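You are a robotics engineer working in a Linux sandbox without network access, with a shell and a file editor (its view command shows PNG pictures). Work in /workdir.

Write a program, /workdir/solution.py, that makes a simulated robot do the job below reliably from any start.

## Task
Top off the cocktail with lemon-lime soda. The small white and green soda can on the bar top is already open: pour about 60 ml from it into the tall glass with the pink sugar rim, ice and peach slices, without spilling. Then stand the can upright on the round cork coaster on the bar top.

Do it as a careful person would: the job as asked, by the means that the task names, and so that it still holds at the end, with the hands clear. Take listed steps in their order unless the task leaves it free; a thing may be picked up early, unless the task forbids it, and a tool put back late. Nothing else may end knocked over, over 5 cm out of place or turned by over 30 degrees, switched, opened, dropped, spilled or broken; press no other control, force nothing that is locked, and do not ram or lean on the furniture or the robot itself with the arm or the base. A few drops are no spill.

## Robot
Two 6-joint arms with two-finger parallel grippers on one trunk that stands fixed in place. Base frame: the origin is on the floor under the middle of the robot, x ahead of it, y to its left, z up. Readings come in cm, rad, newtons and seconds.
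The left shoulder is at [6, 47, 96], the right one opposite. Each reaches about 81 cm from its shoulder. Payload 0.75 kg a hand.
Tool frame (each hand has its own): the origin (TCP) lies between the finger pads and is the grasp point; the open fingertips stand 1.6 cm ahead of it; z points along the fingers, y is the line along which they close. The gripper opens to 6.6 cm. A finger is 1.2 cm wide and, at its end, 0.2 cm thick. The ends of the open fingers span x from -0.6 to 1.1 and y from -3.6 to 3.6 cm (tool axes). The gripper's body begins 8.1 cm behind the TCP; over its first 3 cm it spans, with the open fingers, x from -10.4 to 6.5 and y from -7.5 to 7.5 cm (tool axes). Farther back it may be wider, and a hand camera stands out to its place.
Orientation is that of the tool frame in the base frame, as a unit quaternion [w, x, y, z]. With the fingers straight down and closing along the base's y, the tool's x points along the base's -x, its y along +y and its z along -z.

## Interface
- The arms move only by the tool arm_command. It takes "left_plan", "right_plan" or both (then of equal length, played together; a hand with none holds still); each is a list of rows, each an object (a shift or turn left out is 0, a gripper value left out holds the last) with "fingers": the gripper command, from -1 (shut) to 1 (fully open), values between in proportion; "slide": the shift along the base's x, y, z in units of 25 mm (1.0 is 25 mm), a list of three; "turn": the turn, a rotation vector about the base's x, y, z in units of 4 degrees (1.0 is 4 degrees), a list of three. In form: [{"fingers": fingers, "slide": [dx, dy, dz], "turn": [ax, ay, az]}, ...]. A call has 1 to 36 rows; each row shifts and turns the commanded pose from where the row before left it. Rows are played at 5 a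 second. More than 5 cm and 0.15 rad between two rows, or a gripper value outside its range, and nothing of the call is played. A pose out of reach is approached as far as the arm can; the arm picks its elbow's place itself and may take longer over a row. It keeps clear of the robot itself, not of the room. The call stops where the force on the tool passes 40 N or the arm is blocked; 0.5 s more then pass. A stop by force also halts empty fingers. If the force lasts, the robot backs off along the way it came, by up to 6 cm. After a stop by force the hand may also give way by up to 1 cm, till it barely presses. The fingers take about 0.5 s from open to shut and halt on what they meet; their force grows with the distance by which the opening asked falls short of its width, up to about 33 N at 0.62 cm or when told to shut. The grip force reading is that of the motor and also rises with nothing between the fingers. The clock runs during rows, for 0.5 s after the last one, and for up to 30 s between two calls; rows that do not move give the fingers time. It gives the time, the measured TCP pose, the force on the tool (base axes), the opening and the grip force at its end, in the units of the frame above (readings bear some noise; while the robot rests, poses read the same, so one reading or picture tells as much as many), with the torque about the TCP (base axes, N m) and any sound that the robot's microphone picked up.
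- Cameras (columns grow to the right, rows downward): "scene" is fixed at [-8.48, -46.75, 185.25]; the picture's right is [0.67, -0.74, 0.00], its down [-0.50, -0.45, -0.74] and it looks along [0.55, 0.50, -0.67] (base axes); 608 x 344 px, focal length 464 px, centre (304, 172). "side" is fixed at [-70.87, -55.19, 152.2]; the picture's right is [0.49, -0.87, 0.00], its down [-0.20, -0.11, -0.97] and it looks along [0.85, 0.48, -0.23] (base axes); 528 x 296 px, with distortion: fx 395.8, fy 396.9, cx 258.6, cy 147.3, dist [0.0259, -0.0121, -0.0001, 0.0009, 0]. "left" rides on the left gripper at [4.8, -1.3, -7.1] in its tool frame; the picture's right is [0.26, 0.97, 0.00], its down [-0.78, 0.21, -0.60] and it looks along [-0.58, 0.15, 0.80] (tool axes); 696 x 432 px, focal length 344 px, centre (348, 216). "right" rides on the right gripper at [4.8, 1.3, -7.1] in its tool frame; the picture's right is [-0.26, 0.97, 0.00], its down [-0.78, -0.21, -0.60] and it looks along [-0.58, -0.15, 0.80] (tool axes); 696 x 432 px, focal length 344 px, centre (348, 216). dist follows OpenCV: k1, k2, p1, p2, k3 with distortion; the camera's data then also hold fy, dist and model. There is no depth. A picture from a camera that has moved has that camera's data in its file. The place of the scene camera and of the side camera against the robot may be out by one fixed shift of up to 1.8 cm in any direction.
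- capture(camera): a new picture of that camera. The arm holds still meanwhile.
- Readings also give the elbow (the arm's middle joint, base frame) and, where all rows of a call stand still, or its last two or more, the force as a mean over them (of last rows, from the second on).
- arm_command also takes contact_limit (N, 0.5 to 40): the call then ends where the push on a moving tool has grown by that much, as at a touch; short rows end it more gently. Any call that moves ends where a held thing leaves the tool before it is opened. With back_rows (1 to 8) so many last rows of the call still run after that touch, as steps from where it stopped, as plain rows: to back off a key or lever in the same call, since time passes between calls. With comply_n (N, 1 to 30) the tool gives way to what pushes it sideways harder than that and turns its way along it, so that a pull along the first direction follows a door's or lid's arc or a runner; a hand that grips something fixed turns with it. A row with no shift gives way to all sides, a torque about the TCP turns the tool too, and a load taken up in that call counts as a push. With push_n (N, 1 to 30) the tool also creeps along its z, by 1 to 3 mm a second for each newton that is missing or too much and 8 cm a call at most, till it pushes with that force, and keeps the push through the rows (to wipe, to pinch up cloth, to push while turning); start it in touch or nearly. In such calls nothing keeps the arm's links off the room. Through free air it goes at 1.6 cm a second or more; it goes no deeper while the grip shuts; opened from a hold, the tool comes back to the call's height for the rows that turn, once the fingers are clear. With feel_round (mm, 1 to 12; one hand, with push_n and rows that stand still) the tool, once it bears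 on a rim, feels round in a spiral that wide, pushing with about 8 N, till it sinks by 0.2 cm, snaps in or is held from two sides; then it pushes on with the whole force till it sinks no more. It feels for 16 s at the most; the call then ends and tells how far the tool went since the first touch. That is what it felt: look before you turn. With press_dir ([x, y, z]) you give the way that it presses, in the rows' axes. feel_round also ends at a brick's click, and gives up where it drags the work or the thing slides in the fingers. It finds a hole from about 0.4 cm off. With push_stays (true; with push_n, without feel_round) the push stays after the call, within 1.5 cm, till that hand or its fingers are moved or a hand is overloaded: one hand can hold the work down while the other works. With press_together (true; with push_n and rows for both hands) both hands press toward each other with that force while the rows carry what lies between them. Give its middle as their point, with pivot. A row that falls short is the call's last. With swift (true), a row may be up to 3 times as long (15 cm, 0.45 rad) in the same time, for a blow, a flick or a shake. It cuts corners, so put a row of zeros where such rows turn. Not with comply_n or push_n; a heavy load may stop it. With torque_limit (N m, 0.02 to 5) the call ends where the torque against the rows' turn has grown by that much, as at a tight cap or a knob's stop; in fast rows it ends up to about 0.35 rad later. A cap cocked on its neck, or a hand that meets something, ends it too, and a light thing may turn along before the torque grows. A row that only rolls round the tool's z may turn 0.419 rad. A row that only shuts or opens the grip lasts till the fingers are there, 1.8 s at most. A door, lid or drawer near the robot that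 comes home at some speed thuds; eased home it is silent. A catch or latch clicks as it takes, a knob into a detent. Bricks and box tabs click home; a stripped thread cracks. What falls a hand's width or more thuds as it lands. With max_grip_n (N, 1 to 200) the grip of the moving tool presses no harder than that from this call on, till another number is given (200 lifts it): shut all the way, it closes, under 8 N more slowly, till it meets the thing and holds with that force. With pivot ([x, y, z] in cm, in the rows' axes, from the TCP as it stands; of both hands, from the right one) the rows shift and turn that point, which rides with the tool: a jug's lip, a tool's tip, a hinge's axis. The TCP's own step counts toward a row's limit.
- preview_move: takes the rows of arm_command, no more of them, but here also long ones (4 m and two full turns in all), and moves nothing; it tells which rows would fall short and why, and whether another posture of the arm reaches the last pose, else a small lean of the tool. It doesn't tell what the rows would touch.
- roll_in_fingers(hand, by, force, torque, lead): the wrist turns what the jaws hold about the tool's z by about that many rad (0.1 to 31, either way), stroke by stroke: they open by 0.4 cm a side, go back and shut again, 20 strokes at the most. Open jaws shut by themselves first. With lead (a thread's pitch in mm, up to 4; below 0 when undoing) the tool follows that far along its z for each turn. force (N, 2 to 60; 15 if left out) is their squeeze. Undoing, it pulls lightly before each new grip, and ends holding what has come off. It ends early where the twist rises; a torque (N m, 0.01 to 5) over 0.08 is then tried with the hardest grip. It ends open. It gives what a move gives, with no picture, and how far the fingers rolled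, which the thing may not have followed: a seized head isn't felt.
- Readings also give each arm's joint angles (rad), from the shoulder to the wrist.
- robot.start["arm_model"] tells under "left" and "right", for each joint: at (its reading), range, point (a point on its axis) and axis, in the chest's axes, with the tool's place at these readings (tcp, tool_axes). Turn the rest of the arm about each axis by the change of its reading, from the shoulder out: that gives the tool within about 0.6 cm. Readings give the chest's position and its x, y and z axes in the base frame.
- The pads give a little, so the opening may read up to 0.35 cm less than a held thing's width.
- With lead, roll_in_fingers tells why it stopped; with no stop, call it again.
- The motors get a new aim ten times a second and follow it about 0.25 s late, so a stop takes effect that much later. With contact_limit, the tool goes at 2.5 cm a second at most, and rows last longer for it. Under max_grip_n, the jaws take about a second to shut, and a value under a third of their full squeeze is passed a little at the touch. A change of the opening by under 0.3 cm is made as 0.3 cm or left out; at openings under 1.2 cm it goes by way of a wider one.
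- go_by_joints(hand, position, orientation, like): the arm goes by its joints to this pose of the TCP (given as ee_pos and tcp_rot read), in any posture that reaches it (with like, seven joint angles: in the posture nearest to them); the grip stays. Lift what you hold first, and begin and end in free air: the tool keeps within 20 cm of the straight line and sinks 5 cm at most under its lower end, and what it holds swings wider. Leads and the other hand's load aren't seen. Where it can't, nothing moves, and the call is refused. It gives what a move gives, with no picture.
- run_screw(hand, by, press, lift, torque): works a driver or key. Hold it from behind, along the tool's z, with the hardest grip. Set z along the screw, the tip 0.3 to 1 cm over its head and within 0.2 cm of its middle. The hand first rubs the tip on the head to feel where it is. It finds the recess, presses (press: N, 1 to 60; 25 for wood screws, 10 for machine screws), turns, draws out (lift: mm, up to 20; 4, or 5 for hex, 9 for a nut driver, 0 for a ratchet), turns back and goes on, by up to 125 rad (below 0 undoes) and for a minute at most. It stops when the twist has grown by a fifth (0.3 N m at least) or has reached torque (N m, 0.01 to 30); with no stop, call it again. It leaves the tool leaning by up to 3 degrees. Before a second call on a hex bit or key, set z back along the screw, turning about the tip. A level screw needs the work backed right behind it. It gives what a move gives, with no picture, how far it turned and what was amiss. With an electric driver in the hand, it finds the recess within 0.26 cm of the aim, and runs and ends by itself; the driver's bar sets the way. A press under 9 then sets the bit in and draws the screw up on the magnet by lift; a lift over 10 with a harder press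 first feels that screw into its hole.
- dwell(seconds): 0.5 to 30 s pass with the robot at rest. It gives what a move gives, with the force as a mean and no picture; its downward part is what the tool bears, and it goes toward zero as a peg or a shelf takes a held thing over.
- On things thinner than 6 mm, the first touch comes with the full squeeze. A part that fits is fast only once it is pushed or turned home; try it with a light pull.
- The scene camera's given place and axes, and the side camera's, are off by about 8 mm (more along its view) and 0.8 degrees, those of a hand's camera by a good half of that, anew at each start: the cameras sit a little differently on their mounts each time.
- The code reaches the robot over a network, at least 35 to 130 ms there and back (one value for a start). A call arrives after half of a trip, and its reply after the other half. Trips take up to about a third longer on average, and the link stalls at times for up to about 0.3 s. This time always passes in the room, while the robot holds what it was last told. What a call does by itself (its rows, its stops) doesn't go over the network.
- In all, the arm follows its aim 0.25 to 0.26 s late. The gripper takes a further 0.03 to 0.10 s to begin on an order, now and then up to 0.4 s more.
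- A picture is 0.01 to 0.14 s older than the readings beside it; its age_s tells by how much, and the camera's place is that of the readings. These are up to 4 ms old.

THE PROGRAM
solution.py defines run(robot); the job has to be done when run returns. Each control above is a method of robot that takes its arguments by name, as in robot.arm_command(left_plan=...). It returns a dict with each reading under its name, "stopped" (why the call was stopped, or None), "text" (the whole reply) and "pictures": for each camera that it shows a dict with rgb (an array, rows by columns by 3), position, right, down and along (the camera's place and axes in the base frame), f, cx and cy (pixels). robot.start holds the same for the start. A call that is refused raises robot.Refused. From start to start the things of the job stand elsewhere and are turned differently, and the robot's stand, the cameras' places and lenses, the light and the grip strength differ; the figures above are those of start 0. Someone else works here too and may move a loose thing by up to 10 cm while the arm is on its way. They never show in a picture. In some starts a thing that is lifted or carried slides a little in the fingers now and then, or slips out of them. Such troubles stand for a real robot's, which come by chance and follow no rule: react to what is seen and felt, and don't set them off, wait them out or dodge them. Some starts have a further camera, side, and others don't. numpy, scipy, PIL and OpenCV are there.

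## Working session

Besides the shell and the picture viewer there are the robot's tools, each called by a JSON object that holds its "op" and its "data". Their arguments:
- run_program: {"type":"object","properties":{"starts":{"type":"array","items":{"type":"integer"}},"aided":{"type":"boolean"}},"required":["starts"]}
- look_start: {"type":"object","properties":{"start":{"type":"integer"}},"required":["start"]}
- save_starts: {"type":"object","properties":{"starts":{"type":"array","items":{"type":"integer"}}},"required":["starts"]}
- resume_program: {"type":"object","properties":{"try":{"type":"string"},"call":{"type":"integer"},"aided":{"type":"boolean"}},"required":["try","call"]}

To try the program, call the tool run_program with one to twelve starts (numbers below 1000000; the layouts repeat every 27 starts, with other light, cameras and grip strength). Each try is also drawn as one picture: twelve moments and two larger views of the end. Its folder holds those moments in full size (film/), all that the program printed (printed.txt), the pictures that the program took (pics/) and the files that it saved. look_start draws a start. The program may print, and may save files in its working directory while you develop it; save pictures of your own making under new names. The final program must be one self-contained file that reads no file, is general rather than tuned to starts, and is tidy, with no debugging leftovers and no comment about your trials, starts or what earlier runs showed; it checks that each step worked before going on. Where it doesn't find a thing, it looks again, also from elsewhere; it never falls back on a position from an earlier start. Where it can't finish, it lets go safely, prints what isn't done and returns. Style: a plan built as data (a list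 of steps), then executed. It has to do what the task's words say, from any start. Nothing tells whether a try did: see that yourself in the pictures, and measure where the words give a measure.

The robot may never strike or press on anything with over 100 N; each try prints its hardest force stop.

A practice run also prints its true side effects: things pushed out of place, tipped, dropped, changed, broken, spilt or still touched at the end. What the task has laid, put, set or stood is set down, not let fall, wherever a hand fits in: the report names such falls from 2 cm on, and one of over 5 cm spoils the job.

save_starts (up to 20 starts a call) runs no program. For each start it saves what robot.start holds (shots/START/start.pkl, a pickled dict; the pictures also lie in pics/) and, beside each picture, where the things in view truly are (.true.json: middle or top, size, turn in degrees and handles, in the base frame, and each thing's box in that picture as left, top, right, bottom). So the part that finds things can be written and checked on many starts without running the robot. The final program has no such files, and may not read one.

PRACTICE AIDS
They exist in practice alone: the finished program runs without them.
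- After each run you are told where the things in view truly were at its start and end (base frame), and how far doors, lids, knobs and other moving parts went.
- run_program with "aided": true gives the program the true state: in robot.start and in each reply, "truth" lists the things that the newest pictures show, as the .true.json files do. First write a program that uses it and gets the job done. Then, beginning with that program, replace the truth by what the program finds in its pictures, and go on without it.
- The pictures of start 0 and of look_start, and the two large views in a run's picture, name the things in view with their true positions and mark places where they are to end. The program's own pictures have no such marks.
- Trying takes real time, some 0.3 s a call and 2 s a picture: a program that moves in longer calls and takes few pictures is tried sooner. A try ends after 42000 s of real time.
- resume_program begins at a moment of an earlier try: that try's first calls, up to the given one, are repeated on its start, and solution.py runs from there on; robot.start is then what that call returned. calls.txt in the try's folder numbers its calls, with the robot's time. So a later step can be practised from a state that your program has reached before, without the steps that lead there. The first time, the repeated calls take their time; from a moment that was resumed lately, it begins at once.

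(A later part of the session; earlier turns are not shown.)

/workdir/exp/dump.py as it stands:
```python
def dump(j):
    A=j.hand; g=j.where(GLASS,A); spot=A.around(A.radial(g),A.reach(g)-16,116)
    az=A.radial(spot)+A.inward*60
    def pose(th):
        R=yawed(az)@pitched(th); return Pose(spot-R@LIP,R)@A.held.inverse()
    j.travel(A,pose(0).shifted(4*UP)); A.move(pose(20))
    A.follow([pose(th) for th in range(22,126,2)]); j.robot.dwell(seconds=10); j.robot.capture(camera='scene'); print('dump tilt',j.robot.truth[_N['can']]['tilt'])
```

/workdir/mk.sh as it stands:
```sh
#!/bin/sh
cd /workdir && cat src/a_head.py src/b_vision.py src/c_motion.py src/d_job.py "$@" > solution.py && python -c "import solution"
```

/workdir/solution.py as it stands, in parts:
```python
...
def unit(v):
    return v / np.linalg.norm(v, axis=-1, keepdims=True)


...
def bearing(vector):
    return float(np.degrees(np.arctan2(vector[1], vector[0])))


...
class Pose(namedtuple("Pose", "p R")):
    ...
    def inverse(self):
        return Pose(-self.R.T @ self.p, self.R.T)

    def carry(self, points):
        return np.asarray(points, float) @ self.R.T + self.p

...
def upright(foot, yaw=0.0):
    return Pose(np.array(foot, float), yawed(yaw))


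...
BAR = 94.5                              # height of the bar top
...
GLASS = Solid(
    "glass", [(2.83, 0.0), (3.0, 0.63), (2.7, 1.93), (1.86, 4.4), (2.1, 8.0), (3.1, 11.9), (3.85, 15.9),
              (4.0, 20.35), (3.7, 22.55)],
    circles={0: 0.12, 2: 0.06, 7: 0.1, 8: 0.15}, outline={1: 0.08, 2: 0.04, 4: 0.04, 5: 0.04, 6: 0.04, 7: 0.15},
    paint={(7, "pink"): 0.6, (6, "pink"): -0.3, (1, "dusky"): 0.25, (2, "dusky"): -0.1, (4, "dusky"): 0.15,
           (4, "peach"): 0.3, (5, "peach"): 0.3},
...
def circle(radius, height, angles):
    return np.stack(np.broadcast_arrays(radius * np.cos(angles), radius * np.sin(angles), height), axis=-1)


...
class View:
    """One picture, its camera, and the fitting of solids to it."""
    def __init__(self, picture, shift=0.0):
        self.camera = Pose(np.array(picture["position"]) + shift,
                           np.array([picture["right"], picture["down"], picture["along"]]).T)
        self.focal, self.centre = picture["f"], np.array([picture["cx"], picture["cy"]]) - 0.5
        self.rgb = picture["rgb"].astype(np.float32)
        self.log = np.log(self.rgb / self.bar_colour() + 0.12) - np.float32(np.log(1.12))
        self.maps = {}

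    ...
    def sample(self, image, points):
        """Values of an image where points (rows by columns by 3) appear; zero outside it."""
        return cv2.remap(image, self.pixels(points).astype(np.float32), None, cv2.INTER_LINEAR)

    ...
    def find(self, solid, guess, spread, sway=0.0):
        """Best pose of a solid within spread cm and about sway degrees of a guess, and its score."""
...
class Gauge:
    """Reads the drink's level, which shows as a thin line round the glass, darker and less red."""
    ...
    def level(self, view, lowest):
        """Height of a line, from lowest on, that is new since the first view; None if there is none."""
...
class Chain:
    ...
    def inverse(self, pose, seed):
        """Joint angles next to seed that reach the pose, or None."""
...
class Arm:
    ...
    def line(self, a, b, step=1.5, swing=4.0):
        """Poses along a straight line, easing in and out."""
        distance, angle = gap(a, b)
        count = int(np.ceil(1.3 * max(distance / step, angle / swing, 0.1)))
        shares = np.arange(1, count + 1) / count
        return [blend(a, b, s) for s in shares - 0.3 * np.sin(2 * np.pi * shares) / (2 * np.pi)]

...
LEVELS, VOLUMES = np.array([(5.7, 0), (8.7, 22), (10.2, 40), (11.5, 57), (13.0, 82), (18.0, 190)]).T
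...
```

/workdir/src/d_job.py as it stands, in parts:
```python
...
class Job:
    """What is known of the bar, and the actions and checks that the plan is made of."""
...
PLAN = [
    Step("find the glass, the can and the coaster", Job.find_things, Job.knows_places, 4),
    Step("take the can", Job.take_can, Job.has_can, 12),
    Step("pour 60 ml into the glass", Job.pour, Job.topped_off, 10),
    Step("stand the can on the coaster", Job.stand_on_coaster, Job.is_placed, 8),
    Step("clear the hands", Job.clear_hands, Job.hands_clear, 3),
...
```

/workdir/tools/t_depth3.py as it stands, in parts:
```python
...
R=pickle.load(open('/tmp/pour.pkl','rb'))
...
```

{"op": "run_program", "data": {"starts": [211,212,213,214,215,216,217,218,219,220,221,222], "aided": false}}

```text
start 211: the program ran to its end; ended at 247 s after 161 calls; force stops 0; side effects: none; picture: runs/030_start211/film.png
truly, at the start (base frame, cm): lemon-lime soda can middle [36.2, -39.0, 99.4], turned 172.0 degrees; sugar-rimmed glass middle [54.4, -11.2, 105.8], turned 90.0 degrees; coaster middle [44.7, 1.8, 94.8], turned -30.0 degrees; pour spout middle [56.0, -46.8, 124.6], turned 114.0 degrees; peach vodka bottle middle [56.0, -46.8, 108.8], turned 114.0 degrees; paper straw middle [57.2, 49.9, 105.3], turned -165.0 degrees; paper straw middle [57.0, 51.3, 105.3], turned 166.0 degrees; paper straw middle [57.3, 52.1, 105.3], turned 154.0 degrees; paper straw middle [57.8, 48.8, 105.3], turned -132.0 degrees; paper straw middle [57.8, 52.9, 105.3], turned 143.0 degrees; paper straw middle [58.5, 53.5, 105.3], turned 130.0 degrees; paper straw middle [61.8, 48.4, 105.3], turned -46.0 degrees; pint glass middle [60.1, 50.9, 102.0], turned 90.0 degrees; pour spout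 middle [61.0, -57.0, 125.2], turned 114.0 degrees; peach schnapps bottle middle [61.0, -57.0, 109.1], turned 114.0 degrees; ice cube middle [57.2, 31.2, 99.5], turned 94.0 degrees
truly, at the end (base frame, cm): lemon-lime soda can middle [44.4, 1.9, 100.0], turned 105.0 degrees; sugar-rimmed glass middle [54.4, -11.2, 105.8], turned 90.0 degrees; coaster middle [44.8, 1.8, 94.8], turned -30.0 degrees; ice cube middle [53.7, -9.9, 116.5], turned 97.0 degrees; pour spout middle [56.0, -46.8, 124.6], turned 114.0 degrees; ring pull middle [44.6, 1.0, 104.8], turned to -0.0 degrees (shut 0.0, open 85.0); peach vodka bottle middle [56.0, -46.8, 108.8], turned 114.0 degrees; ice cube middle [57.2, 31.2, 99.5], turned 94.0 degrees; ice cube middle [58.5, 26.6, 100.1], turned 48.0 degrees; ice cube middle [58.1, 28.0, 97.6], turned 106.0 degrees; ice cube middle [61.1, 25.3, 99.2], turned 108.0 degrees; paper straw middle [57.8, 48.8, 105.3], turned -132.0 degrees; paper straw middle [57.2, 49.9, 105.3], turned -165.0 degrees; ice cube middle [63.5, 26.0, 101.2], turned 84.0 degrees
truly, parts that move: ring pull turns from 0 (shut) to 85 (open) degrees: -0 at the start, -0 to -0 on the way, -0 at the end
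About 59 ml of soda are in the glass.

start 212: the program ran to its end; ended at 250 s after 160 calls; force stops 0; side effects: none; picture: runs/030_start212/film.png
truly, at the start (base frame, cm): lemon-lime soda can middle [39.5, -25.7, 99.4], turned 128.0 degrees; sugar-rimmed glass middle [54.4, -16.2, 105.8], turned 90.0 degrees; coaster middle [49.4, -0.4, 94.8], turned -131.0 degrees; ring pull middle [40.0, -26.4, 104.2], turned to -0.0 degrees (shut 0.0, open 85.0); pour spout middle [56.0, -51.8, 124.6], turned 114.0 degrees; peach vodka bottle middle [56.0, -51.8, 108.8], turned 114.0 degrees; paper straw middle [57.0, 46.3, 105.3], turned 166.0 degrees; paper straw middle [57.2, 44.9, 105.3], turned -165.0 degrees; paper straw middle [57.3, 47.1, 105.3], turned 154.0 degrees; paper straw middle [57.8, 47.9, 105.3], turned 143.0 degrees; paper straw middle [57.8, 43.8, 105.3], turned -132.0 degrees; paper straw middle [58.5, 48.5, 105.3], turned 130.0 degrees; paper straw middle [59.8, 48.9, 105.3], turned 96.0 degrees; pint glass middle [60.1, 45.9, 102.0], turned 90.0 degrees; paper straw middle [61.8, 43.4, 105.3], turned -46.0 degrees; paper straw middle [62.5, 44.0, 105.3], turned -35.0 degrees
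truly, at the end (base frame, cm): lemon-lime soda can middle [49.3, -0.1, 100.0], turned 95.0 degrees; sugar-rimmed glass middle [54.4, -16.2, 105.8], turned 90.0 degrees; coaster middle [49.4, -0.4, 94.8], turned -131.0 degrees; ice cube middle [53.7, -14.9, 116.5], turned 97.0 degrees; pour spout middle [56.0, -51.8, 124.6], turned 114.0 degrees; peach vodka bottle middle [56.0, -51.8, 108.8], turned 114.0 degrees; ring pull middle [49.4, -0.9, 104.8], turned to -0.0 degrees (shut 0.0, open 85.0); ice cube middle [58.5, 21.6, 100.1], turned 48.0 degrees; paper straw middle [57.2, 44.9, 105.3], turned -165.0 degrees; paper straw middle [57.8, 43.8, 105.3], turned -132.0 degrees; paper straw middle [57.0, 46.3, 105.3], turned 166.0 degrees; paper straw middle [57.3, 47.1, 105.3], turned 154.0 degrees; ice cube middle [61.4, 23.7, 99.3], turned 106.0 degrees; ice cube middle [61.1, 20.3, 99.2], turned 108.0 degrees
truly, parts that move: ring pull turns from 0 (shut) to 85 (open) degrees: -0 at the start, -0 to -0 on the way, -0 at the end
About 59 ml of soda are in the glass.

start 213: the program ran to its end; ended at 200 s after 130 calls; force stops 0; side effects: none; picture: runs/030_start213/film.png
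truly, at the start (base frame, cm): lemon-lime soda can middle [38.4, -43.4, 99.4], turned 68.0 degrees; sugar-rimmed glass middle [54.4, -21.2, 105.8], turned 90.0 degrees; coaster middle [33.6, -14.7, 94.8], turned -70.0 degrees; ring pull middle [38.1, -44.2, 104.2], turned to -0.0 degrees (shut 0.0, open 85.0); pour spout middle [56.0, -56.8, 124.6], turned 114.0 degrees; paper straw middle [57.0, 41.3, 105.3], turned 166.0 degrees; paper straw middle [57.3, 42.1, 105.3], turned 154.0 degrees; peach vodka bottle middle [56.0, -56.8, 108.8], turned 114.0 degrees; paper straw middle [57.8, 42.9, 105.3], turned 143.0 degrees; paper straw middle [57.2, 39.9, 105.3], turned -165.0 degrees; paper straw middle [58.5, 43.5, 105.3], turned 130.0 degrees; paper straw middle [57.8, 38.8, 105.3], turned -132.0 degrees; paper straw middle [59.8, 43.9, 105.3], turned 96.0 degrees; pint glass middle [60.1, 40.9, 102.0], turned 90.0 degrees; paper straw middle [61.8, 38.4, 105.3], turned -46.0 degrees; ice cube middle [55.1, -22.6, 113.9], turned 88.0 degrees
truly, at the end (base frame, cm): lemon-lime soda can middle [33.5, -13.9, 100.0], turned 105.0 degrees; sugar-rimmed glass middle [54.4, -21.2, 105.8], turned 90.0 degrees; coaster middle [33.6, -14.7, 94.8], turned -70.0 degrees; ring pull middle [33.7, -14.7, 104.8], turned to -0.0 degrees (shut 0.0, open 85.0); ice cube middle [53.7, -19.9, 116.5], turned 97.0 degrees; paper straw middle [57.2, 39.9, 105.3], turned -165.0 degrees; paper straw middle [57.8, 38.8, 105.3], turned -132.0 degrees; paper straw middle [57.0, 41.3, 105.3], turned 166.0 degrees; ice cube middle [57.2, 21.2, 99.5], turned 94.0 degrees; paper straw middle [57.3, 42.1, 105.3], turned 154.0 degrees; paper straw middle [57.8, 42.9, 105.3], turned 143.0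 degrees; pour spout middle [56.0, -56.8, 124.6], turned 114.0 degrees; ice cube middle [59.1, 25.1, 99.3], turned 103.0 degrees; paper straw middle [58.5, 43.5, 105.3], turned 130.0 degrees; ice cube middle [58.5, 16.6, 100.1], turned 48.0 degrees; peach vodka bottle middle [56.0, -56.8, 108.8], turned 114.0 degrees
truly, parts that move: ring pull turns from 0 (shut) to 85 (open) degrees: -0 at the start, -0 to -0 on the way, -0 at the end
About 64 ml of soda are in the glass.

start 214: the program ran to its end; ended at 292 s after 186 calls; force stops 0; side effects: none; picture: runs/030_start214/film.png
truly, at the start (base frame, cm): lemon-lime soda can middle [36.4, -22.1, 99.4], turned -52.0 degrees; sugar-rimmed glass middle [54.4, -21.2, 105.8], turned 90.0 degrees; coaster middle [45.3, -8.2, 94.8], turned -103.0 degrees; ring pull middle [35.9, -21.4, 104.2], turned to -0.0 degrees (shut 0.0, open 85.0); pour spout middle [56.0, -56.8, 124.6], turned 114.0 degrees; paper straw middle [57.0, 41.3, 105.3], turned 166.0 degrees; paper straw middle [57.3, 42.1, 105.3], turned 154.0 degrees; peach vodka bottle middle [56.0, -56.8, 108.8], turned 114.0 degrees; paper straw middle [57.8, 42.9, 105.3], turned 143.0 degrees; paper straw middle [57.2, 39.9, 105.3], turned -165.0 degrees; paper straw middle [58.5, 43.5, 105.3], turned 130.0 degrees; paper straw middle [57.8, 38.8, 105.3], turned -132.0 degrees; paper straw middle [59.8, 43.9, 105.3], turned 96.0 degrees; pint glass middle [60.1, 40.9, 102.0], turned 90.0 degrees; paper straw middle [61.8, 38.4, 105.3], turned -46.0 degrees; ice cube middle [55.1, -22.6, 113.9], turned 88.0 degrees
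truly, at the end (base frame, cm): lemon-lime soda can middle [44.9, -7.8, 100.0], turned 94.0 degrees; sugar-rimmed glass middle [54.4, -21.2, 105.8], turned 90.0 degrees; coaster middle [45.3, -8.2, 94.8], turned -103.0 degrees; ice cube middle [53.7, -19.9, 116.6], turned 97.0 degrees; ring pull middle [44.9, -8.6, 104.8], turned to -0.0 degrees (shut 0.0, open 85.0); ice cube middle [55.4, -19.7, 113.8], turned 85.0 degrees; paper straw middle [57.2, 39.9, 105.3], turned -165.0 degrees; paper straw middle [57.8, 38.8, 105.3], turned -132.0 degrees; paper straw middle [57.0, 41.3, 105.3], turned 166.0 degrees; pour spout middle [56.0, -56.8, 124.6], turned 114.0 degrees; peach vodka bottle middle [56.0, -56.8, 108.8], turned 114.0 degrees; paper straw middle [59.8, 43.9, 105.3], turned 96.0 degrees; paper straw middle [61.8, 38.4, 105.3], turned -46.0 degrees; pint glass middle [60.1, 40.9, 102.0], turned 90.0 degrees; paper straw middle [62.5, 39.0, 105.3], turned -35.0 degrees
truly, parts that move: ring pull turns from 0 (shut) to 85 (open) degrees: -0 at the start, -0 to -0 on the way, -0 at the end
About 59 ml of soda are in the glass.

start 215: the program ran to its end; ended at 233 s after 149 calls; force stops 0; side effects: none; picture: runs/030_start215/film.png
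truly, at the start (base frame, cm): lemon-lime soda can middle [48.2, -24.5, 99.4], turned -18.0 degrees; sugar-rimmed glass middle [54.4, -11.2, 105.8], turned 90.0 degrees; coaster middle [35.6, -3.6, 94.8], turned 134.0 degrees; pour spout middle [56.0, -46.8, 124.6], turned 114.0 degrees; peach vodka bottle middle [56.0, -46.8, 108.8], turned 114.0 degrees; paper straw middle [57.2, 49.9, 105.3], turned -165.0 degrees; paper straw middle [57.0, 51.3, 105.3], turned 166.0 degrees; paper straw middle [57.3, 52.1, 105.3], turned 154.0 degrees; paper straw middle [57.8, 48.8, 105.3], turned -132.0 degrees; paper straw middle [57.8, 52.9, 105.3], turned 143.0 degrees; paper straw middle [58.5, 53.5, 105.3], turned 130.0 degrees; paper straw middle [59.8, 53.9, 105.3], turned 96.0 degrees; pour spout middle [61.0, -57.0, 125.2], turned 114.0 degrees; paper straw middle [61.8, 48.4, 105.3], turned -46.0 degrees; pint glass middle [60.1, 50.9, 102.0], turned 90.0 degrees; paper straw middle [62.5, 49.0, 105.3], turned -35.0 degrees
truly, at the end (base frame, cm): lemon-lime soda can middle [34.8, -2.3, 100.0], turned 91.0 degrees; sugar-rimmed glass middle [54.4, -11.2, 105.8], turned 90.0 degrees; coaster middle [35.6, -3.6, 94.8], turned 134.0 degrees; ring pull middle [34.8, -3.2, 104.8], turned to -0.0 degrees (shut 0.0, open 85.0); ice cube middle [53.7, -9.9, 116.5], turned 97.0 degrees; pour spout middle [56.0, -46.8, 124.6], turned 114.0 degrees; peach vodka bottle middle [56.0, -46.8, 108.8], turned 114.0 degrees; ice cube middle [57.2, 31.2, 99.5], turned 94.0 degrees; ice cube middle [58.5, 26.6, 100.1], turned 48.0 degrees; ice cube middle [59.1, 35.1, 99.3], turned 103.0 degrees; ice cube middle [60.4, 31.7, 99.4], turned -135.0 degrees; paper straw middle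 [57.2, 49.9, 105.3], turned -165.0 degrees; paper straw middle [57.8, 48.8, 105.3], turned -132.0 degrees; ice cube middle [61.4, 28.7, 99.3], turned 106.0 degrees; pour spout middle [61.0, -57.0, 125.2], turned 114.0 degrees
truly, parts that move: ring pull turns from 0 (shut) to 85 (open) degrees: -0 at the start, -0 to -0 on the way, -0 at the end; scored flap turns from 0 (shut) to 80 (open) degrees: 80 at the start, 80 to 80 on the way, 80 at the end
About 59 ml of soda are in the glass.

start 216: the program ran to its end; ended at 300 s after 192 calls; force stops 0; side effects: none; picture: runs/030_start216/film.png
truly, at the start (base frame, cm): lemon-lime soda can middle [46.1, -27.2, 99.4], turned -78.0 degrees; sugar-rimmed glass middle [59.4, -16.2, 105.8], turned 90.0 degrees; coaster middle [36.2, -4.1, 94.8], turned 170.0 degrees; ring pull middle [45.9, -26.4, 104.2], turned to -0.0 degrees (shut 0.0, open 85.0); pour spout middle [61.0, -51.8, 124.6], turned 114.0 degrees; peach vodka bottle middle [61.0, -51.8, 108.8], turned 114.0 degrees; paper straw middle [62.0, 46.3, 105.3], turned 166.0 degrees; paper straw middle [62.2, 44.9, 105.3], turned -165.0 degrees; paper straw middle [62.8, 43.8, 105.3], turned -132.0 degrees; paper straw middle [63.5, 48.5, 105.3], turned 130.0 degrees; paper straw middle [64.8, 48.9, 105.3], turned 96.0 degrees; pint glass middle [65.1, 45.9, 102.0], turned 90.0 degrees; paper straw middle [66.8, 43.4, 105.3], turned -46.0 degrees; pour spout middle [66.0, -62.0, 125.2], turned 114.0 degrees; peach schnapps bottle middle [66.0, -62.0, 109.1], turned 114.0 degrees; ice cube middle [64.1, 30.1, 99.3], turned 103.0 degrees
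truly, at the end (base frame, cm): lemon-lime soda can middle [35.9, -4.2, 100.0], turned 112.0 degrees; sugar-rimmed glass middle [59.4, -16.2, 105.8], turned 90.0 degrees; coaster middle [36.2, -4.1, 94.8], turned 170.0 degrees; ring pull middle [36.2, -5.0, 104.8], turned to -0.0 degrees (shut 0.0, open 85.0); ice cube middle [58.7, -14.9, 116.6], turned 97.0 degrees; ice cube middle [60.1, -17.6, 113.8], turned 88.0 degrees; pour spout middle [61.0, -51.8, 124.6], turned 114.0 degrees; peach vodka bottle middle [61.0, -51.8, 108.8], turned 114.0 degrees
truly, parts that move: ring pull turns from 0 (shut) to 85 (open) degrees: -0 at the start, -0 to -0 on the way, -0 at the end
About 59 ml of soda are in the glass.

start 217: the program ran to its end; ended at 249 s after 159 calls; force stops 0; side effects: none; picture: runs/030_start217/film.png
truly, at the start (base frame, cm): lemon-lime soda can middle [35.7, -16.2, 99.4], turned 162.0 degrees; sugar-rimmed glass middle [54.4, -16.2, 105.8], turned 90.0 degrees; coaster middle [45.5, 4.7, 94.8], turned -95.0 degrees; pour spout middle [56.0, -51.8, 124.6], turned 114.0 degrees; peach vodka bottle middle [56.0, -51.8, 108.8], turned 114.0 degrees; paper straw middle [57.0, 46.3, 105.3], turned 166.0 degrees; paper straw middle [57.2, 44.9, 105.3], turned -165.0 degrees; paper straw middle [57.3, 47.1, 105.3], turned 154.0 degrees; paper straw middle [57.8, 47.9, 105.3], turned 143.0 degrees; paper straw middle [57.8, 43.8, 105.3], turned -132.0 degrees; paper straw middle [58.5, 48.5, 105.3], turned 130.0 degrees; paper straw middle [59.8, 48.9, 105.3], turned 96.0 degrees; ring pull middle [36.5, -16.5, 104.2], turned to -0.0 degrees (shut 0.0, open 85.0); pint glass middle [60.1, 45.9, 102.0], turned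 90.0 degrees; paper straw middle [61.8, 43.4, 105.3], turned -46.0 degrees; paper straw middle [62.5, 44.0, 105.3], turned -35.0 degrees
truly, at the end (base frame, cm): lemon-lime soda can middle [44.5, 4.6, 100.0], turned 119.0 degrees; sugar-rimmed glass middle [54.4, -16.2, 105.8], turned 90.0 degrees; coaster middle [45.6, 4.7, 94.8], turned -95.0 degrees; ice cube middle [53.7, -14.9, 116.5], turned 97.0 degrees; ring pull middle [44.9, 3.8, 104.8], turned to -0.0 degrees (shut 0.0, open 85.0); pour spout middle [56.0, -51.8, 124.6], turned 114.0 degrees; peach vodka bottle middle [56.0, -51.8, 108.8], turned 114.0 degrees; paper straw middle [57.2, 44.9, 105.3], turned -165.0 degrees; paper straw middle [57.8, 43.8, 105.3], turned -132.0 degrees; paper straw middle [58.5, 48.5, 105.3], turned 130.0 degrees
truly, parts that move: ring pull turns from 0 (shut) to 85 (open) degrees: -0 at the start, -0 to -0 on the way, -0 at the end
About 59 ml of soda are in the glass.

start 218: the program ran to its end; ended at 296 s after 180 calls; force stops 0; side effects: none; picture: runs/030_start218/film.png
truly, at the start (base frame, cm): lemon-lime soda can middle [44.6, -34.4, 99.4], turned -164.0 degrees; sugar-rimmed glass middle [54.4, -21.2, 105.8], turned 90.0 degrees; coaster middle [33.6, -1.5, 94.8], turned 73.0 degrees; pour spout middle [56.0, -56.8, 124.6], turned 114.0 degrees; paper straw middle [57.0, 41.3, 105.3], turned 166.0 degrees; paper straw middle [57.3, 42.1, 105.3], turned 154.0 degrees; paper straw middle [57.8, 42.9, 105.3], turned 143.0 degrees; peach vodka bottle middle [56.0, -56.8, 108.8], turned 114.0 degrees; paper straw middle [57.2, 39.9, 105.3], turned -165.0 degrees; paper straw middle [58.5, 43.5, 105.3], turned 130.0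 degrees; paper straw middle [57.8, 38.8, 105.3], turned -132.0 degrees; paper straw middle [59.8, 43.9, 105.3], turned 96.0 degrees; pint glass middle [60.1, 40.9, 102.0], turned 90.0 degrees; paper straw middle [61.8, 38.4, 105.3], turned -46.0 degrees; ice cube middle [55.1, -22.6, 113.9], turned 88.0 degrees; paper straw middle [62.5, 39.0, 105.3], turned -35.0 degrees
truly, at the end (base frame, cm): lemon-lime soda can middle [33.5, -1.5, 100.0], turned 117.0 degrees; sugar-rimmed glass middle [54.4, -21.2, 105.8], turned 90.0 degrees; coaster middle [33.6, -1.5, 94.8], turned 73.0 degrees; ice cube middle [53.7, -19.9, 116.5], turned 97.0 degrees; ring pull middle [33.9, -2.2, 104.8], turned to -0.0 degrees (shut 0.0, open 85.0); paper straw middle [57.2, 39.9, 105.3], turned -165.0 degrees; paper straw middle [57.8, 38.8, 105.3], turned -132.0 degrees; paper straw middle [57.0, 41.3, 105.3], turned 166.0 degrees; paper straw middle [57.3, 42.1, 105.3], turned 154.0 degrees; pour spout middle [56.0, -56.8, 124.6], turned 114.0 degrees; paper straw middle [59.8, 43.9, 105.3], turned 96.0 degrees; paper straw middle [61.8, 38.4, 105.3], turned -46.0 degrees; pint glass middle [60.1, 40.9, 102.0], turned 90.0 degrees; paper straw middle [62.5, 39.0, 105.3], turned -35.0 degrees; peach vodka bottle middle [56.0, -56.8, 108.8], turned 114.0 degrees
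truly, parts that move: ring pull turns from 0 (shut) to 85 (open) degrees: -0 at the start, -0 to -0 on the way, -0 at the end; scored flap turns from 0 (shut) to 80 (open) degrees: 80 at the start, 80 to 80 on the way, 80 at the end
About 59 ml of soda are in the glass.

start 219: the program ran to its end; ended at 257 s after 168 calls; force stops 0; side effects: none; picture: runs/030_start219/film.png
truly, at the start (base frame, cm): lemon-lime soda can middle [33.4, -6.0, 99.4], turned -24.0 degrees; sugar-rimmed glass middle [54.4, 13.8, 105.8], turned 90.0 degrees; coaster middle [41.6, 26.3, 94.8], turned 66.0 degrees; pour spout middle [61.0, -32.0, 125.2], turned 114.0 degrees; peach slice middle [59.8, -47.0, 95.8], turned -90.0 degrees; peach schnapps bottle middle [61.0, -32.0, 109.1], turned 114.0 degrees; ice cube middle [63.5, 51.0, 101.2], turned 84.0 degrees; pour spout middle [56.0, -21.8, 124.6], turned 114.0 degrees; peach bowl middle [62.0, -47.0, 97.3], turned 90.0 degrees; peach vodka bottle middle [56.0, -21.8, 108.8], turned 114.0 degrees; ice bucket middle [63.5, 56.0, 100.5], turned 90.0 degrees; ice cube middle [64.0, 57.4, 100.6], turned 156.0 degrees; peach slice middle [64.2, -47.0, 95.8], turned 90.0 degrees; ice cube middle [53.7, 15.1, 116.6], turned 97.0 degrees; ice cube middle [67.2, 50.6, 101.5], turned 123.0 degrees; ice cube middle [67.0, 57.0, 99.0], turned 60.0 degrees
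truly, at the end (base frame, cm): lemon-lime soda can middle [42.2, 27.3, 100.0], turned -84.0 degrees; sugar-rimmed glass middle [54.4, 13.8, 105.8], turned 90.0 degrees; coaster middle [41.7, 26.3, 94.8], turned 66.0 degrees; pour spout middle [56.0, -21.8, 124.6], turned 114.0 degrees; ice cube middle [53.7, 15.1, 116.6], turned 97.0 degrees; peach vodka bottle middle [56.0, -21.8, 108.8], turned 114.0 degrees; pour spout middle [61.0, -32.0, 125.2], turned 114.0 degrees; peach schnapps bottle middle [61.0, -32.0, 109.1], turned 114.0 degrees; peach slice middle [59.8, -47.0, 95.8], turned -90.0 degrees
truly, parts that move: ring pull turns from 0 (shut) to 85 (open) degrees: -0 at the start, -0 to -0 on the way, -0 at the end
About 63 ml of soda are in the glass.

start 220: the program ran to its end; ended at 296 s after 184 calls; force stops 0; side effects: none; picture: runs/030_start220/film.png
truly, at the start (base frame, cm): lemon-lime soda can middle [36.8, -28.8, 99.4], turned -70.0 degrees; sugar-rimmed glass middle [54.4, -26.2, 105.8], turned 90.0 degrees; coaster middle [42.2, -5.1, 94.8], turned -150.0 degrees; ring pull middle [36.5, -28.0, 104.2], turned to -0.0 degrees (shut 0.0, open 85.0); paper straw middle [57.3, 37.1, 105.3], turned 154.0 degrees; paper straw middle [57.0, 36.3, 105.3], turned 166.0 degrees; pour spout middle [56.0, -61.8, 124.6], turned 114.0 degrees; paper straw middle [57.8, 37.9, 105.3], turned 143.0 degrees; paper straw middle [58.5, 38.5, 105.3], turned 130.0 degrees; paper straw middle [57.2, 34.9, 105.3], turned -165.0 degrees; ice cube middle [55.1, -27.6, 113.9], turned 88.0 degrees; peach vodka bottle middle [56.0, -61.8, 108.8], turned 114.0 degrees; ice cube middle [53.7, -24.9, 116.6], turned 97.0 degrees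; paper straw middle [57.8, 33.8, 105.3], turned -132.0 degrees; pint glass middle [60.1, 35.9, 102.0], turned 90.0 degrees; paper straw middle [61.8, 33.4, 105.3], turned -46.0 degrees
truly, at the end (base frame, cm): lemon-lime soda can middle [42.0, -5.2, 100.0], turned 99.0 degrees; sugar-rimmed glass middle [54.4, -26.2, 105.8], turned 90.0 degrees; coaster middle [42.3, -5.1, 94.8], turned -150.0 degrees; ice cube middle [53.7, -24.9, 116.5], turned 97.0 degrees; ring pull middle [42.1, -6.0, 104.8], turned to -0.0 degrees (shut 0.0, open 85.0); paper straw middle [57.2, 34.9, 105.3], turned -165.0 degrees; paper straw middle [57.0, 36.3, 105.3], turned 166.0 degrees; paper straw middle [57.8, 33.8, 105.3], turned -132.0 degrees; paper straw middle [57.3, 37.1, 105.3], turned 154.0 degrees; paper straw middle [58.5, 38.5, 105.3], turned 130.0 degrees; paper straw middle [59.8, 38.9, 105.3], turned 96.0 degrees; paper straw middle [61.8, 33.4, 105.3], turned -46.0 degrees; pint glass middle [60.1, 35.9, 102.0], turned 90.0 degrees; paper straw middle [62.5, 34.0, 105.3], turned -35.0 degrees; pour spout middle [56.0, -61.8, 124.6], turned 114.0 degrees
truly, parts that move: ring pull turns from 0 (shut) to 85 (open) degrees: -0 at the start, -0 to -0 on the way, -0 at the end
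About 59 ml of soda are in the glass.

start 221: the program ran to its end; ended at 340 s after 225 calls; force stops 0; side effects: none; picture: runs/030_start221/film.png
truly, at the start (base frame, cm): lemon-lime soda can middle [34.5, -22.5, 99.4], turned -125.0 degrees; sugar-rimmed glass middle [54.4, -16.2, 105.8], turned 90.0 degrees; coaster middle [48.1, 0.9, 94.8], turned 86.0 degrees; pour spout middle [56.0, -51.8, 124.6], turned 114.0 degrees; peach vodka bottle middle [56.0, -51.8, 108.8], turned 114.0 degrees; paper straw middle [57.0, 46.3, 105.3], turned 166.0 degrees; paper straw middle [57.3, 47.1, 105.3], turned 154.0 degrees; paper straw middle [57.2, 44.9, 105.3], turned -165.0 degrees; paper straw middle [57.8, 47.9, 105.3], turned 143.0 degrees; paper straw middle [57.8, 43.8, 105.3], turned -132.0 degrees; paper straw middle [58.5, 48.5, 105.3], turned 130.0 degrees; paper straw middle [59.8, 48.9, 105.3], turned 96.0 degrees; pint glass middle [60.1, 45.9, 102.0], turned 90.0 degrees; paper straw middle [61.8, 43.4, 105.3], turned -46.0 degrees; paper straw middle [62.5, 44.0, 105.3], turned -35.0 degrees; peach schnapps bottle middle [61.0, -62.0, 109.1], turned 114.0 degrees
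truly, at the end (base frame, cm): lemon-lime soda can middle [47.0, 0.6, 100.0], turned 119.0 degrees; sugar-rimmed glass middle [54.4, -16.2, 105.8], turned 90.0 degrees; coaster middle [48.1, 0.9, 94.8], turned 86.0 degrees; ice cube middle [53.7, -14.9, 116.5], turned 97.0 degrees; pour spout middle [56.0, -51.8, 124.6], turned 114.0 degrees; ring pull middle [47.4, -0.2, 104.8], turned to -0.0 degrees (shut 0.0, open 85.0); peach vodka bottle middle [56.0, -51.8, 108.8], turned 114.0 degrees; paper straw middle [57.2, 44.9, 105.3], turned -165.0 degrees; paper straw middle [57.8, 43.8, 105.3], turned -132.0 degrees; paper straw middle [57.0, 46.3, 105.3], turned 166.0 degrees; paper straw middle [57.3, 47.1, 105.3], turned 154.0 degrees; paper straw middle [57.8, 47.9, 105.3], turned 143.0 degrees; paper straw middle [58.5, 48.5, 105.3], turned 130.0 degrees; paper straw middle [61.8, 43.4, 105.3], turned -46.0 degrees; ice cube middle [62.5, 29.6, 98.9], turned 149.0 degrees; paper straw middle [59.8, 48.9, 105.3], turned 96.0 degrees
truly, parts that move: ring pull turns from 0 (shut) to 85 (open) degrees: -0 at the start, -0 to -0 on the way, -0 at the end
Setback: the can has slid in the fingers.
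About 59 ml of soda are in the glass.

start 222: the program ran to its end; ended at 253 s after 164 calls; force stops 0; side effects: none; picture: runs/030_start222/film.png
truly, at the start (base frame, cm): lemon-lime soda can middle [41.9, -18.1, 99.4], turned 113.0 degrees; sugar-rimmed glass middle [54.4, -16.2, 105.8], turned 90.0 degrees; coaster middle [31.5, -7.5, 94.8], turned -89.0 degrees; pour spout middle [56.0, -51.8, 124.6], turned 114.0 degrees; peach vodka bottle middle [56.0, -51.8, 108.8], turned 114.0 degrees; paper straw middle [57.0, 46.3, 105.3], turned 166.0 degrees; paper straw middle [57.2, 44.9, 105.3], turned -165.0 degrees; paper straw middle [57.3, 47.1, 105.3], turned 154.0 degrees; paper straw middle [57.8, 47.9, 105.3], turned 143.0 degrees; paper straw middle [57.8, 43.8, 105.3], turned -132.0 degrees; paper straw middle [58.5, 48.5, 105.3], turned 130.0 degrees; paper straw middle [59.8, 48.9, 105.3], turned 96.0 degrees; ring pull middle [42.2, -18.9, 104.2], turned to -0.0 degrees (shut 0.0, open 85.0); pint glass middle [60.1, 45.9, 102.0], turned 90.0 degrees; paper straw middle [61.8, 43.4, 105.3], turned -46.0 degrees; paper straw middle [62.5, 44.0, 105.3], turned -35.0 degrees
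truly, at the end (base frame, cm): lemon-lime soda can middle [31.4, -7.3, 100.0], turned 112.0 degrees; sugar-rimmed glass middle [54.4, -16.2, 105.8], turned 90.0 degrees; coaster middle [31.5, -7.5, 94.8], turned -89.0 degrees; ring pull middle [31.7, -8.1, 104.8], turned to -0.0 degrees (shut 0.0, open 85.0); ice cube middle [53.7, -14.9, 116.6], turned 97.0 degrees; ice cube middle [55.4, -14.7, 113.8], turned 84.0 degrees; pour spout middle [56.0, -51.8, 124.6], turned 114.0 degrees; peach vodka bottle middle [56.0, -51.8, 108.8], turned 114.0 degrees; paper straw middle [57.2, 44.9, 105.3], turned -165.0 degrees; ice cube middle [58.5, 21.6, 100.1], turned 48.0 degrees; paper straw middle [57.8, 43.8, 105.3], turned -132.0 degrees; paper straw middle [58.5, 48.5, 105.3], turned 130.0 degrees; paper straw middle [61.8, 43.4, 105.3], turned -46.0 degrees
truly, parts that move: ring pull turns from 0 (shut) to 85 (open) degrees: -0 at the start, -0 to -0 on the way, -0 at the end
About 59 ml of soda are in the glass.
```

```bash
cd /workdir && cmp solution.py runs/030_start222/solution.py && echo same && cp solution.py exp/solution_030.py && ls runs/030_start211 runs/030_start211/pics | head -30; ls runs/030_start211/pics | wc -l; tail -32 runs/030_start211/calls.txt | cut -c1-150
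```

```text
same
runs/030_start211:
calls.txt
film
film.png
pics
printed.txt
solution.py

runs/030_start211/pics:
000_left.json
000_left.png
000_right.json
000_right.png
000_scene.json
000_scene.png
000_side.json
000_side.png
001_scene.json
001_scene.png
004_left.json
004_left.png
005_scene.json
005_scene.png
009_right.json
009_right.png
010_scene.json
010_scene.png
014_right.json
014_right.png
015_scene.json
146
130 199.6 s dwell
131 199.6 s capture
132 199.7 s capture
133 207.0 s arm_command
134 207.1 s capture
135 209.8 s arm_command
136 209.8 s capture
137 209.9 s capture
138 218.1 s arm_command
139 218.9 s arm_command
140 218.9 s capture
141 219.0 s capture
142 221.9 s arm_command
143 222.0 s capture
144 222.0 s capture
145 224.2 s arm_command
146 224.3 s capture
147 224.3 s capture
148 226.1 s arm_command
149 227.3 s arm_command
150 228.1 s arm_command
151 228.8 s arm_command
152 229.6 s arm_command
153 230.3 s arm_command
154 231.1 s arm_command
155 231.8 s arm_command
156 233.6 s arm_command
157 236.4 s arm_command
158 238.3 s arm_command
159 238.4 s capture
160 241.9 s arm_command
161 247.3 s arm_command
```

View /workdir/runs/030_start215/film.png

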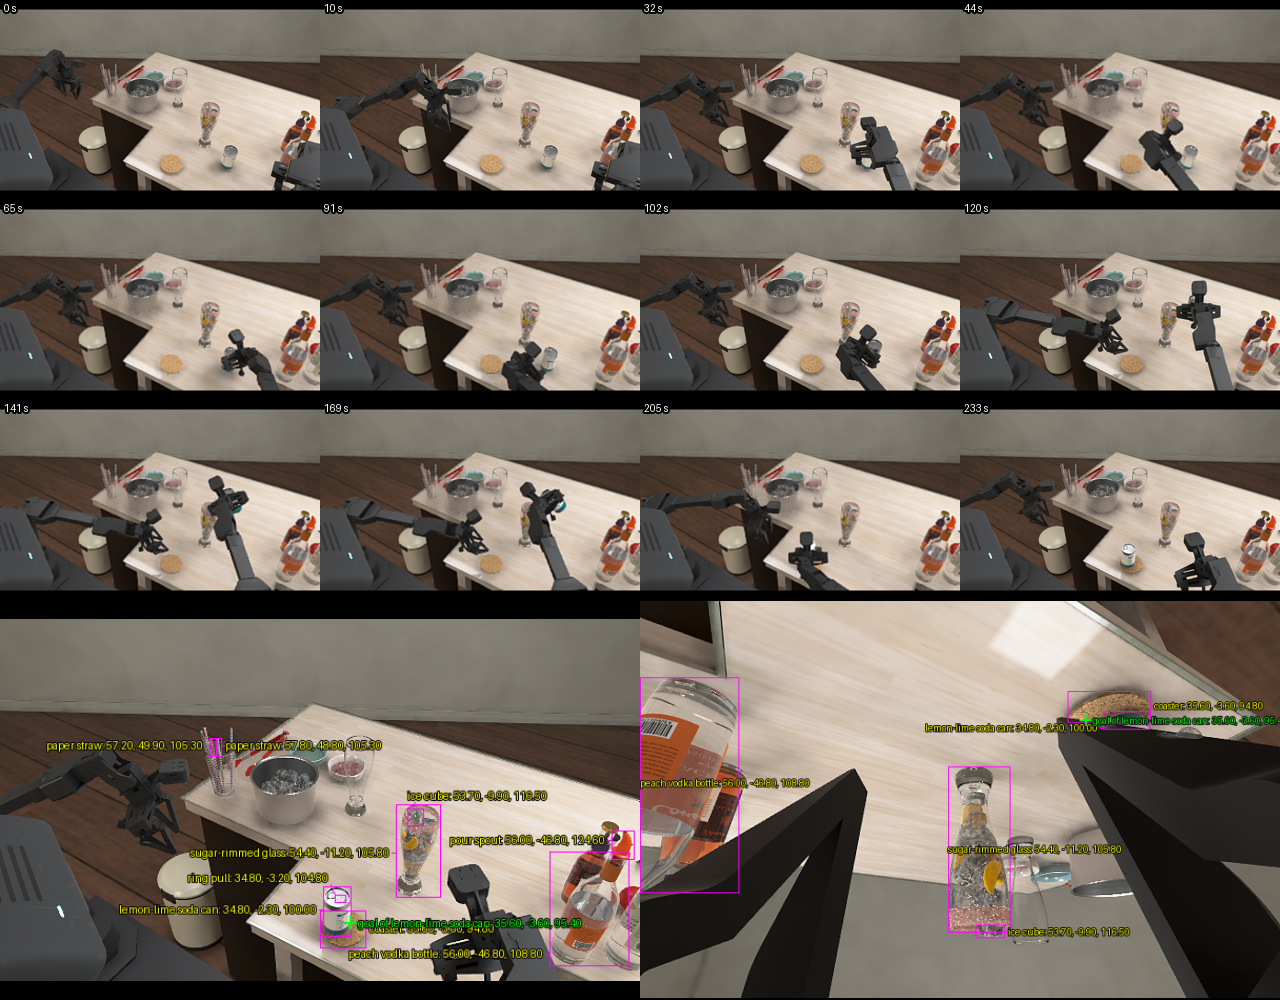

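```bash
cd /workdir && cat > tools/levels.py <<'E'
import sys,glob,json,numpy as np,cv2
sys.path.insert(0,'/workdir')
from solution import *
def load(f):
    J=json.load(open(f)); J['rgb']=cv2.imread(f[:-5]+'.png')[...,::-1].copy(); return J
tiles=[]
for run in sorted(glob.glob('/workdir/runs/%s_*'%sys.argv[1]),key=lambda r:int(r.split('start')[1])):
    best=[]
    for cam in ('left','right'):
        fs=sorted(f for f in glob.glob(run+'/pics/*_%s.json'%cam) if 'true' not in f); group=[]; groups=[]
        for f in fs:
            p=np.array(json.load(open(f))['position'])
            if group and np.linalg.norm(p-group[-1][1])<0.15: group.append((f,p))
            else: group=[(f,p)]; groups.append(group)
        long=[g for g in groups if len(g)>=5]
        if long and len(long[-1])>len(best): best=long[-1]
    if not best: print(run,'no pour'); continue
    first,last=View(load(best[0][0])),View(load(best[-1][0]))
    ahead=last.camera.p+36*unit(last.camera.R[:,2]*[1,1,0])
    g,sc=first.find(GLASS,upright([ahead[0],ahead[1],BAR]),(14,14,5),4.)
    g,sc=first.find(GLASS,g,(1,1,1),2.)
    G=Gauge(first,g); lv=G.level(last,8.0)
    print(run.split('/')[-1],'fit %.2f'%sc,'level',lv and round(lv,2),'ml',lv and round(float(np.interp(lv,LEVELS,VOLUMES))))
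    front=g@upright(np.zeros(3),bearing(g.inverse().carry(last.camera.p)))
    H=np.arange(15.0,8.0,-0.025); r=np.interp(H,*np.array(GLASS.profile).T[::-1])
    wall=front.carry(circle(r[:,None],H[:,None],np.linspace(-1.3,1.3,190)))
    t=np.clip(last.sample(last.rgb,wall),0,255).astype(np.uint8)[...,::-1]
    t=np.ascontiguousarray(np.pad(t,((18,2),(0,24),(0,0)),constant_values=255))
    for ml in (45,60,75):
        y=18+int((15-np.interp(ml,VOLUMES,LEVELS))/0.025); cv2.line(t,(178,y),(194,y),(0,0,255),1); cv2.putText(t,str(ml),(195,y+4),0,0.4,(0,0,200),1)
    cv2.putText(t,run.split('start')[1],(2,13),0,0.5,(0,0,0),1); tiles.append(t)
while len(tiles)%6: tiles.append(tiles[0]*0)
cv2.imwrite('/workdir/view/levels.png',np.vstack([np.hstack(tiles[i:i+6]) for i in range(0,len(tiles),6)]))
E
python tools/levels.py 030
```

```text
030_start211 fit 1.32 level 11.65 ml 59
030_start212 fit 1.29 level 11.55 ml 58
030_start213 fit 1.32 level 11.95 ml 64
030_start214 fit 1.33 level 11.65 ml 59
030_start215 fit 1.25 level 11.6 ml 59
030_start216 fit 1.23 level 11.65 ml 59
030_start217 fit 1.24 level 11.4 ml 56
030_start218 fit 1.35 level 11.65 ml 59
030_start219 fit 0.50 level None ml None
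030_start220 fit 1.37 level 11.65 ml 59
030_start221 fit 1.30 level 11.65 ml 59
030_start222 fit 1.33 level 11.65 ml 59
```

View /workdir/view/levels.png

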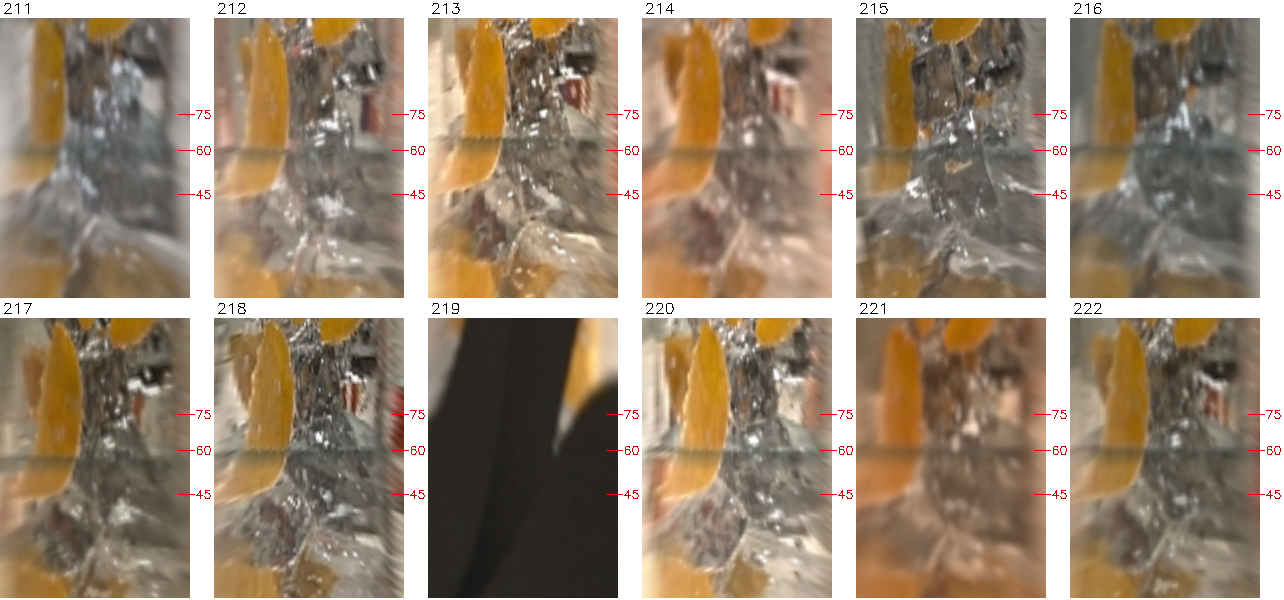

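```bash
cd /workdir && sed -i 's/^    g,sc=first.find(GLASS,upright(\[ahead\[0\],ahead\[1\],BAR\]),(14,14,5),4.)/    g,sc=max((first.find(GLASS,upright([55,y,BAR]),(9,9,5),4.) for y in (-26,-11,4,19)),key=lambda r:r[1])/' tools/levels.py && python tools/levels.py 030 | tr '\n' ';'
cat > exp/dump_after.py <<'E'
DUMP=True
E
cat > exp/dump_only.py <<'E'
DUMP=True
Job.topped_off_real=Job.topped_off
PLAN[2]=PLAN[2]._replace(done=lambda j:True)
E
./mk.sh src/dev_log.py exp/dump.py exp/dump_after.py && echo built
```

```text
030_start211 fit 1.32 level 11.65 ml 59;030_start212 fit 1.29 level 11.6 ml 59;030_start213 fit 1.32 level 11.95 ml 64;030_start214 fit 1.33 level 11.65 ml 59;030_start215 fit 1.25 level 11.6 ml 59;030_start216 fit 1.23 level 11.7 ml 60;030_start217 fit 1.24 level 11.45 ml 56;030_start218 fit 1.35 level 11.65 ml 59;030_start219 fit 0.50 level None ml None;030_start220 fit 1.37 level 11.65 ml 59;030_start221 fit 1.30 level 11.65 ml 59;030_start222 fit 1.33 level 11.65 ml 59;built
```

```bash
cd /workdir && python - <<'E'
import glob,json,numpy as np,cv2
fs=sorted(glob.glob('runs/030_start219/pics/*_right.json'))
for f in fs: print(f.split('/')[-1][:3],np.round(json.load(open(f))['position'],1),end='; ')
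ims=[cv2.imread(f[:-5]+'.png') for f in fs]
sel=[3,5,len(fs)//2,len(fs)-7]
cv2.imwrite('view/a.png',np.vstack([np.hstack([ims[i] for i in sel[:2]]),np.hstack([ims[i] for i in sel[2:]])]))
print([fs[i] for i in sel])
E
```

```text
000 [ 25.3 -45.8 123. ]; 010 [ 19.3 -14.1 126.2]; 075 [ 43.2 -26.5 113.6]; 077 [ 43.2 -26.5 113.6]; 080 [ 43.3 -26.5 113.6]; 085 [ 35.5 -12.1 111.6]; 091 [ 35.5 -12.1 111.4]; 095 [ 35.5 -12.  111.3]; 100 [ 35.5 -12.  111.3]; 104 [ 35.5 -12.  111.2]; 109 [ 35.5 -12.  111.2]; 113 [ 35.5 -12.  111.2]; 118 [ 35.5 -12.  111.1]; 122 [ 35.5 -12.  111.1]; 127 [ 35.5 -12.  111.1]; 131 [ 35.5 -12.  111.1]; 136 [ 35.5 -12.  111. ]; 140 [ 35.5 -12.  111. ]; 144 [ 35.5 -12.  111. ]; 149 [ 35.5 -12.  111. ]; 153 [ 35.5 -12.  111. ]; 158 [ 35.5 -12.  111. ]; 162 [ 35.5 -12.  111. ]; 166 [ 35.5 -12.  111. ]; 170 [ 35.6 -12.  110.9]; 172 [ 26.4  -7.2 118.6]; 175 [ 26.3  -7.1 118.6]; 178 [ 26.3  -7.1 118.6]; 181 [ 26.3  -7.1 118.6]; 192 [ 26.4  -7.1 118.5]; ['runs/030_start219/pics/077_right.json', 'runs/030_start219/pics/085_right.json', 'runs/030_start219/pics/131_right.json', 'runs/030_start219/pics/166_right.json']
```

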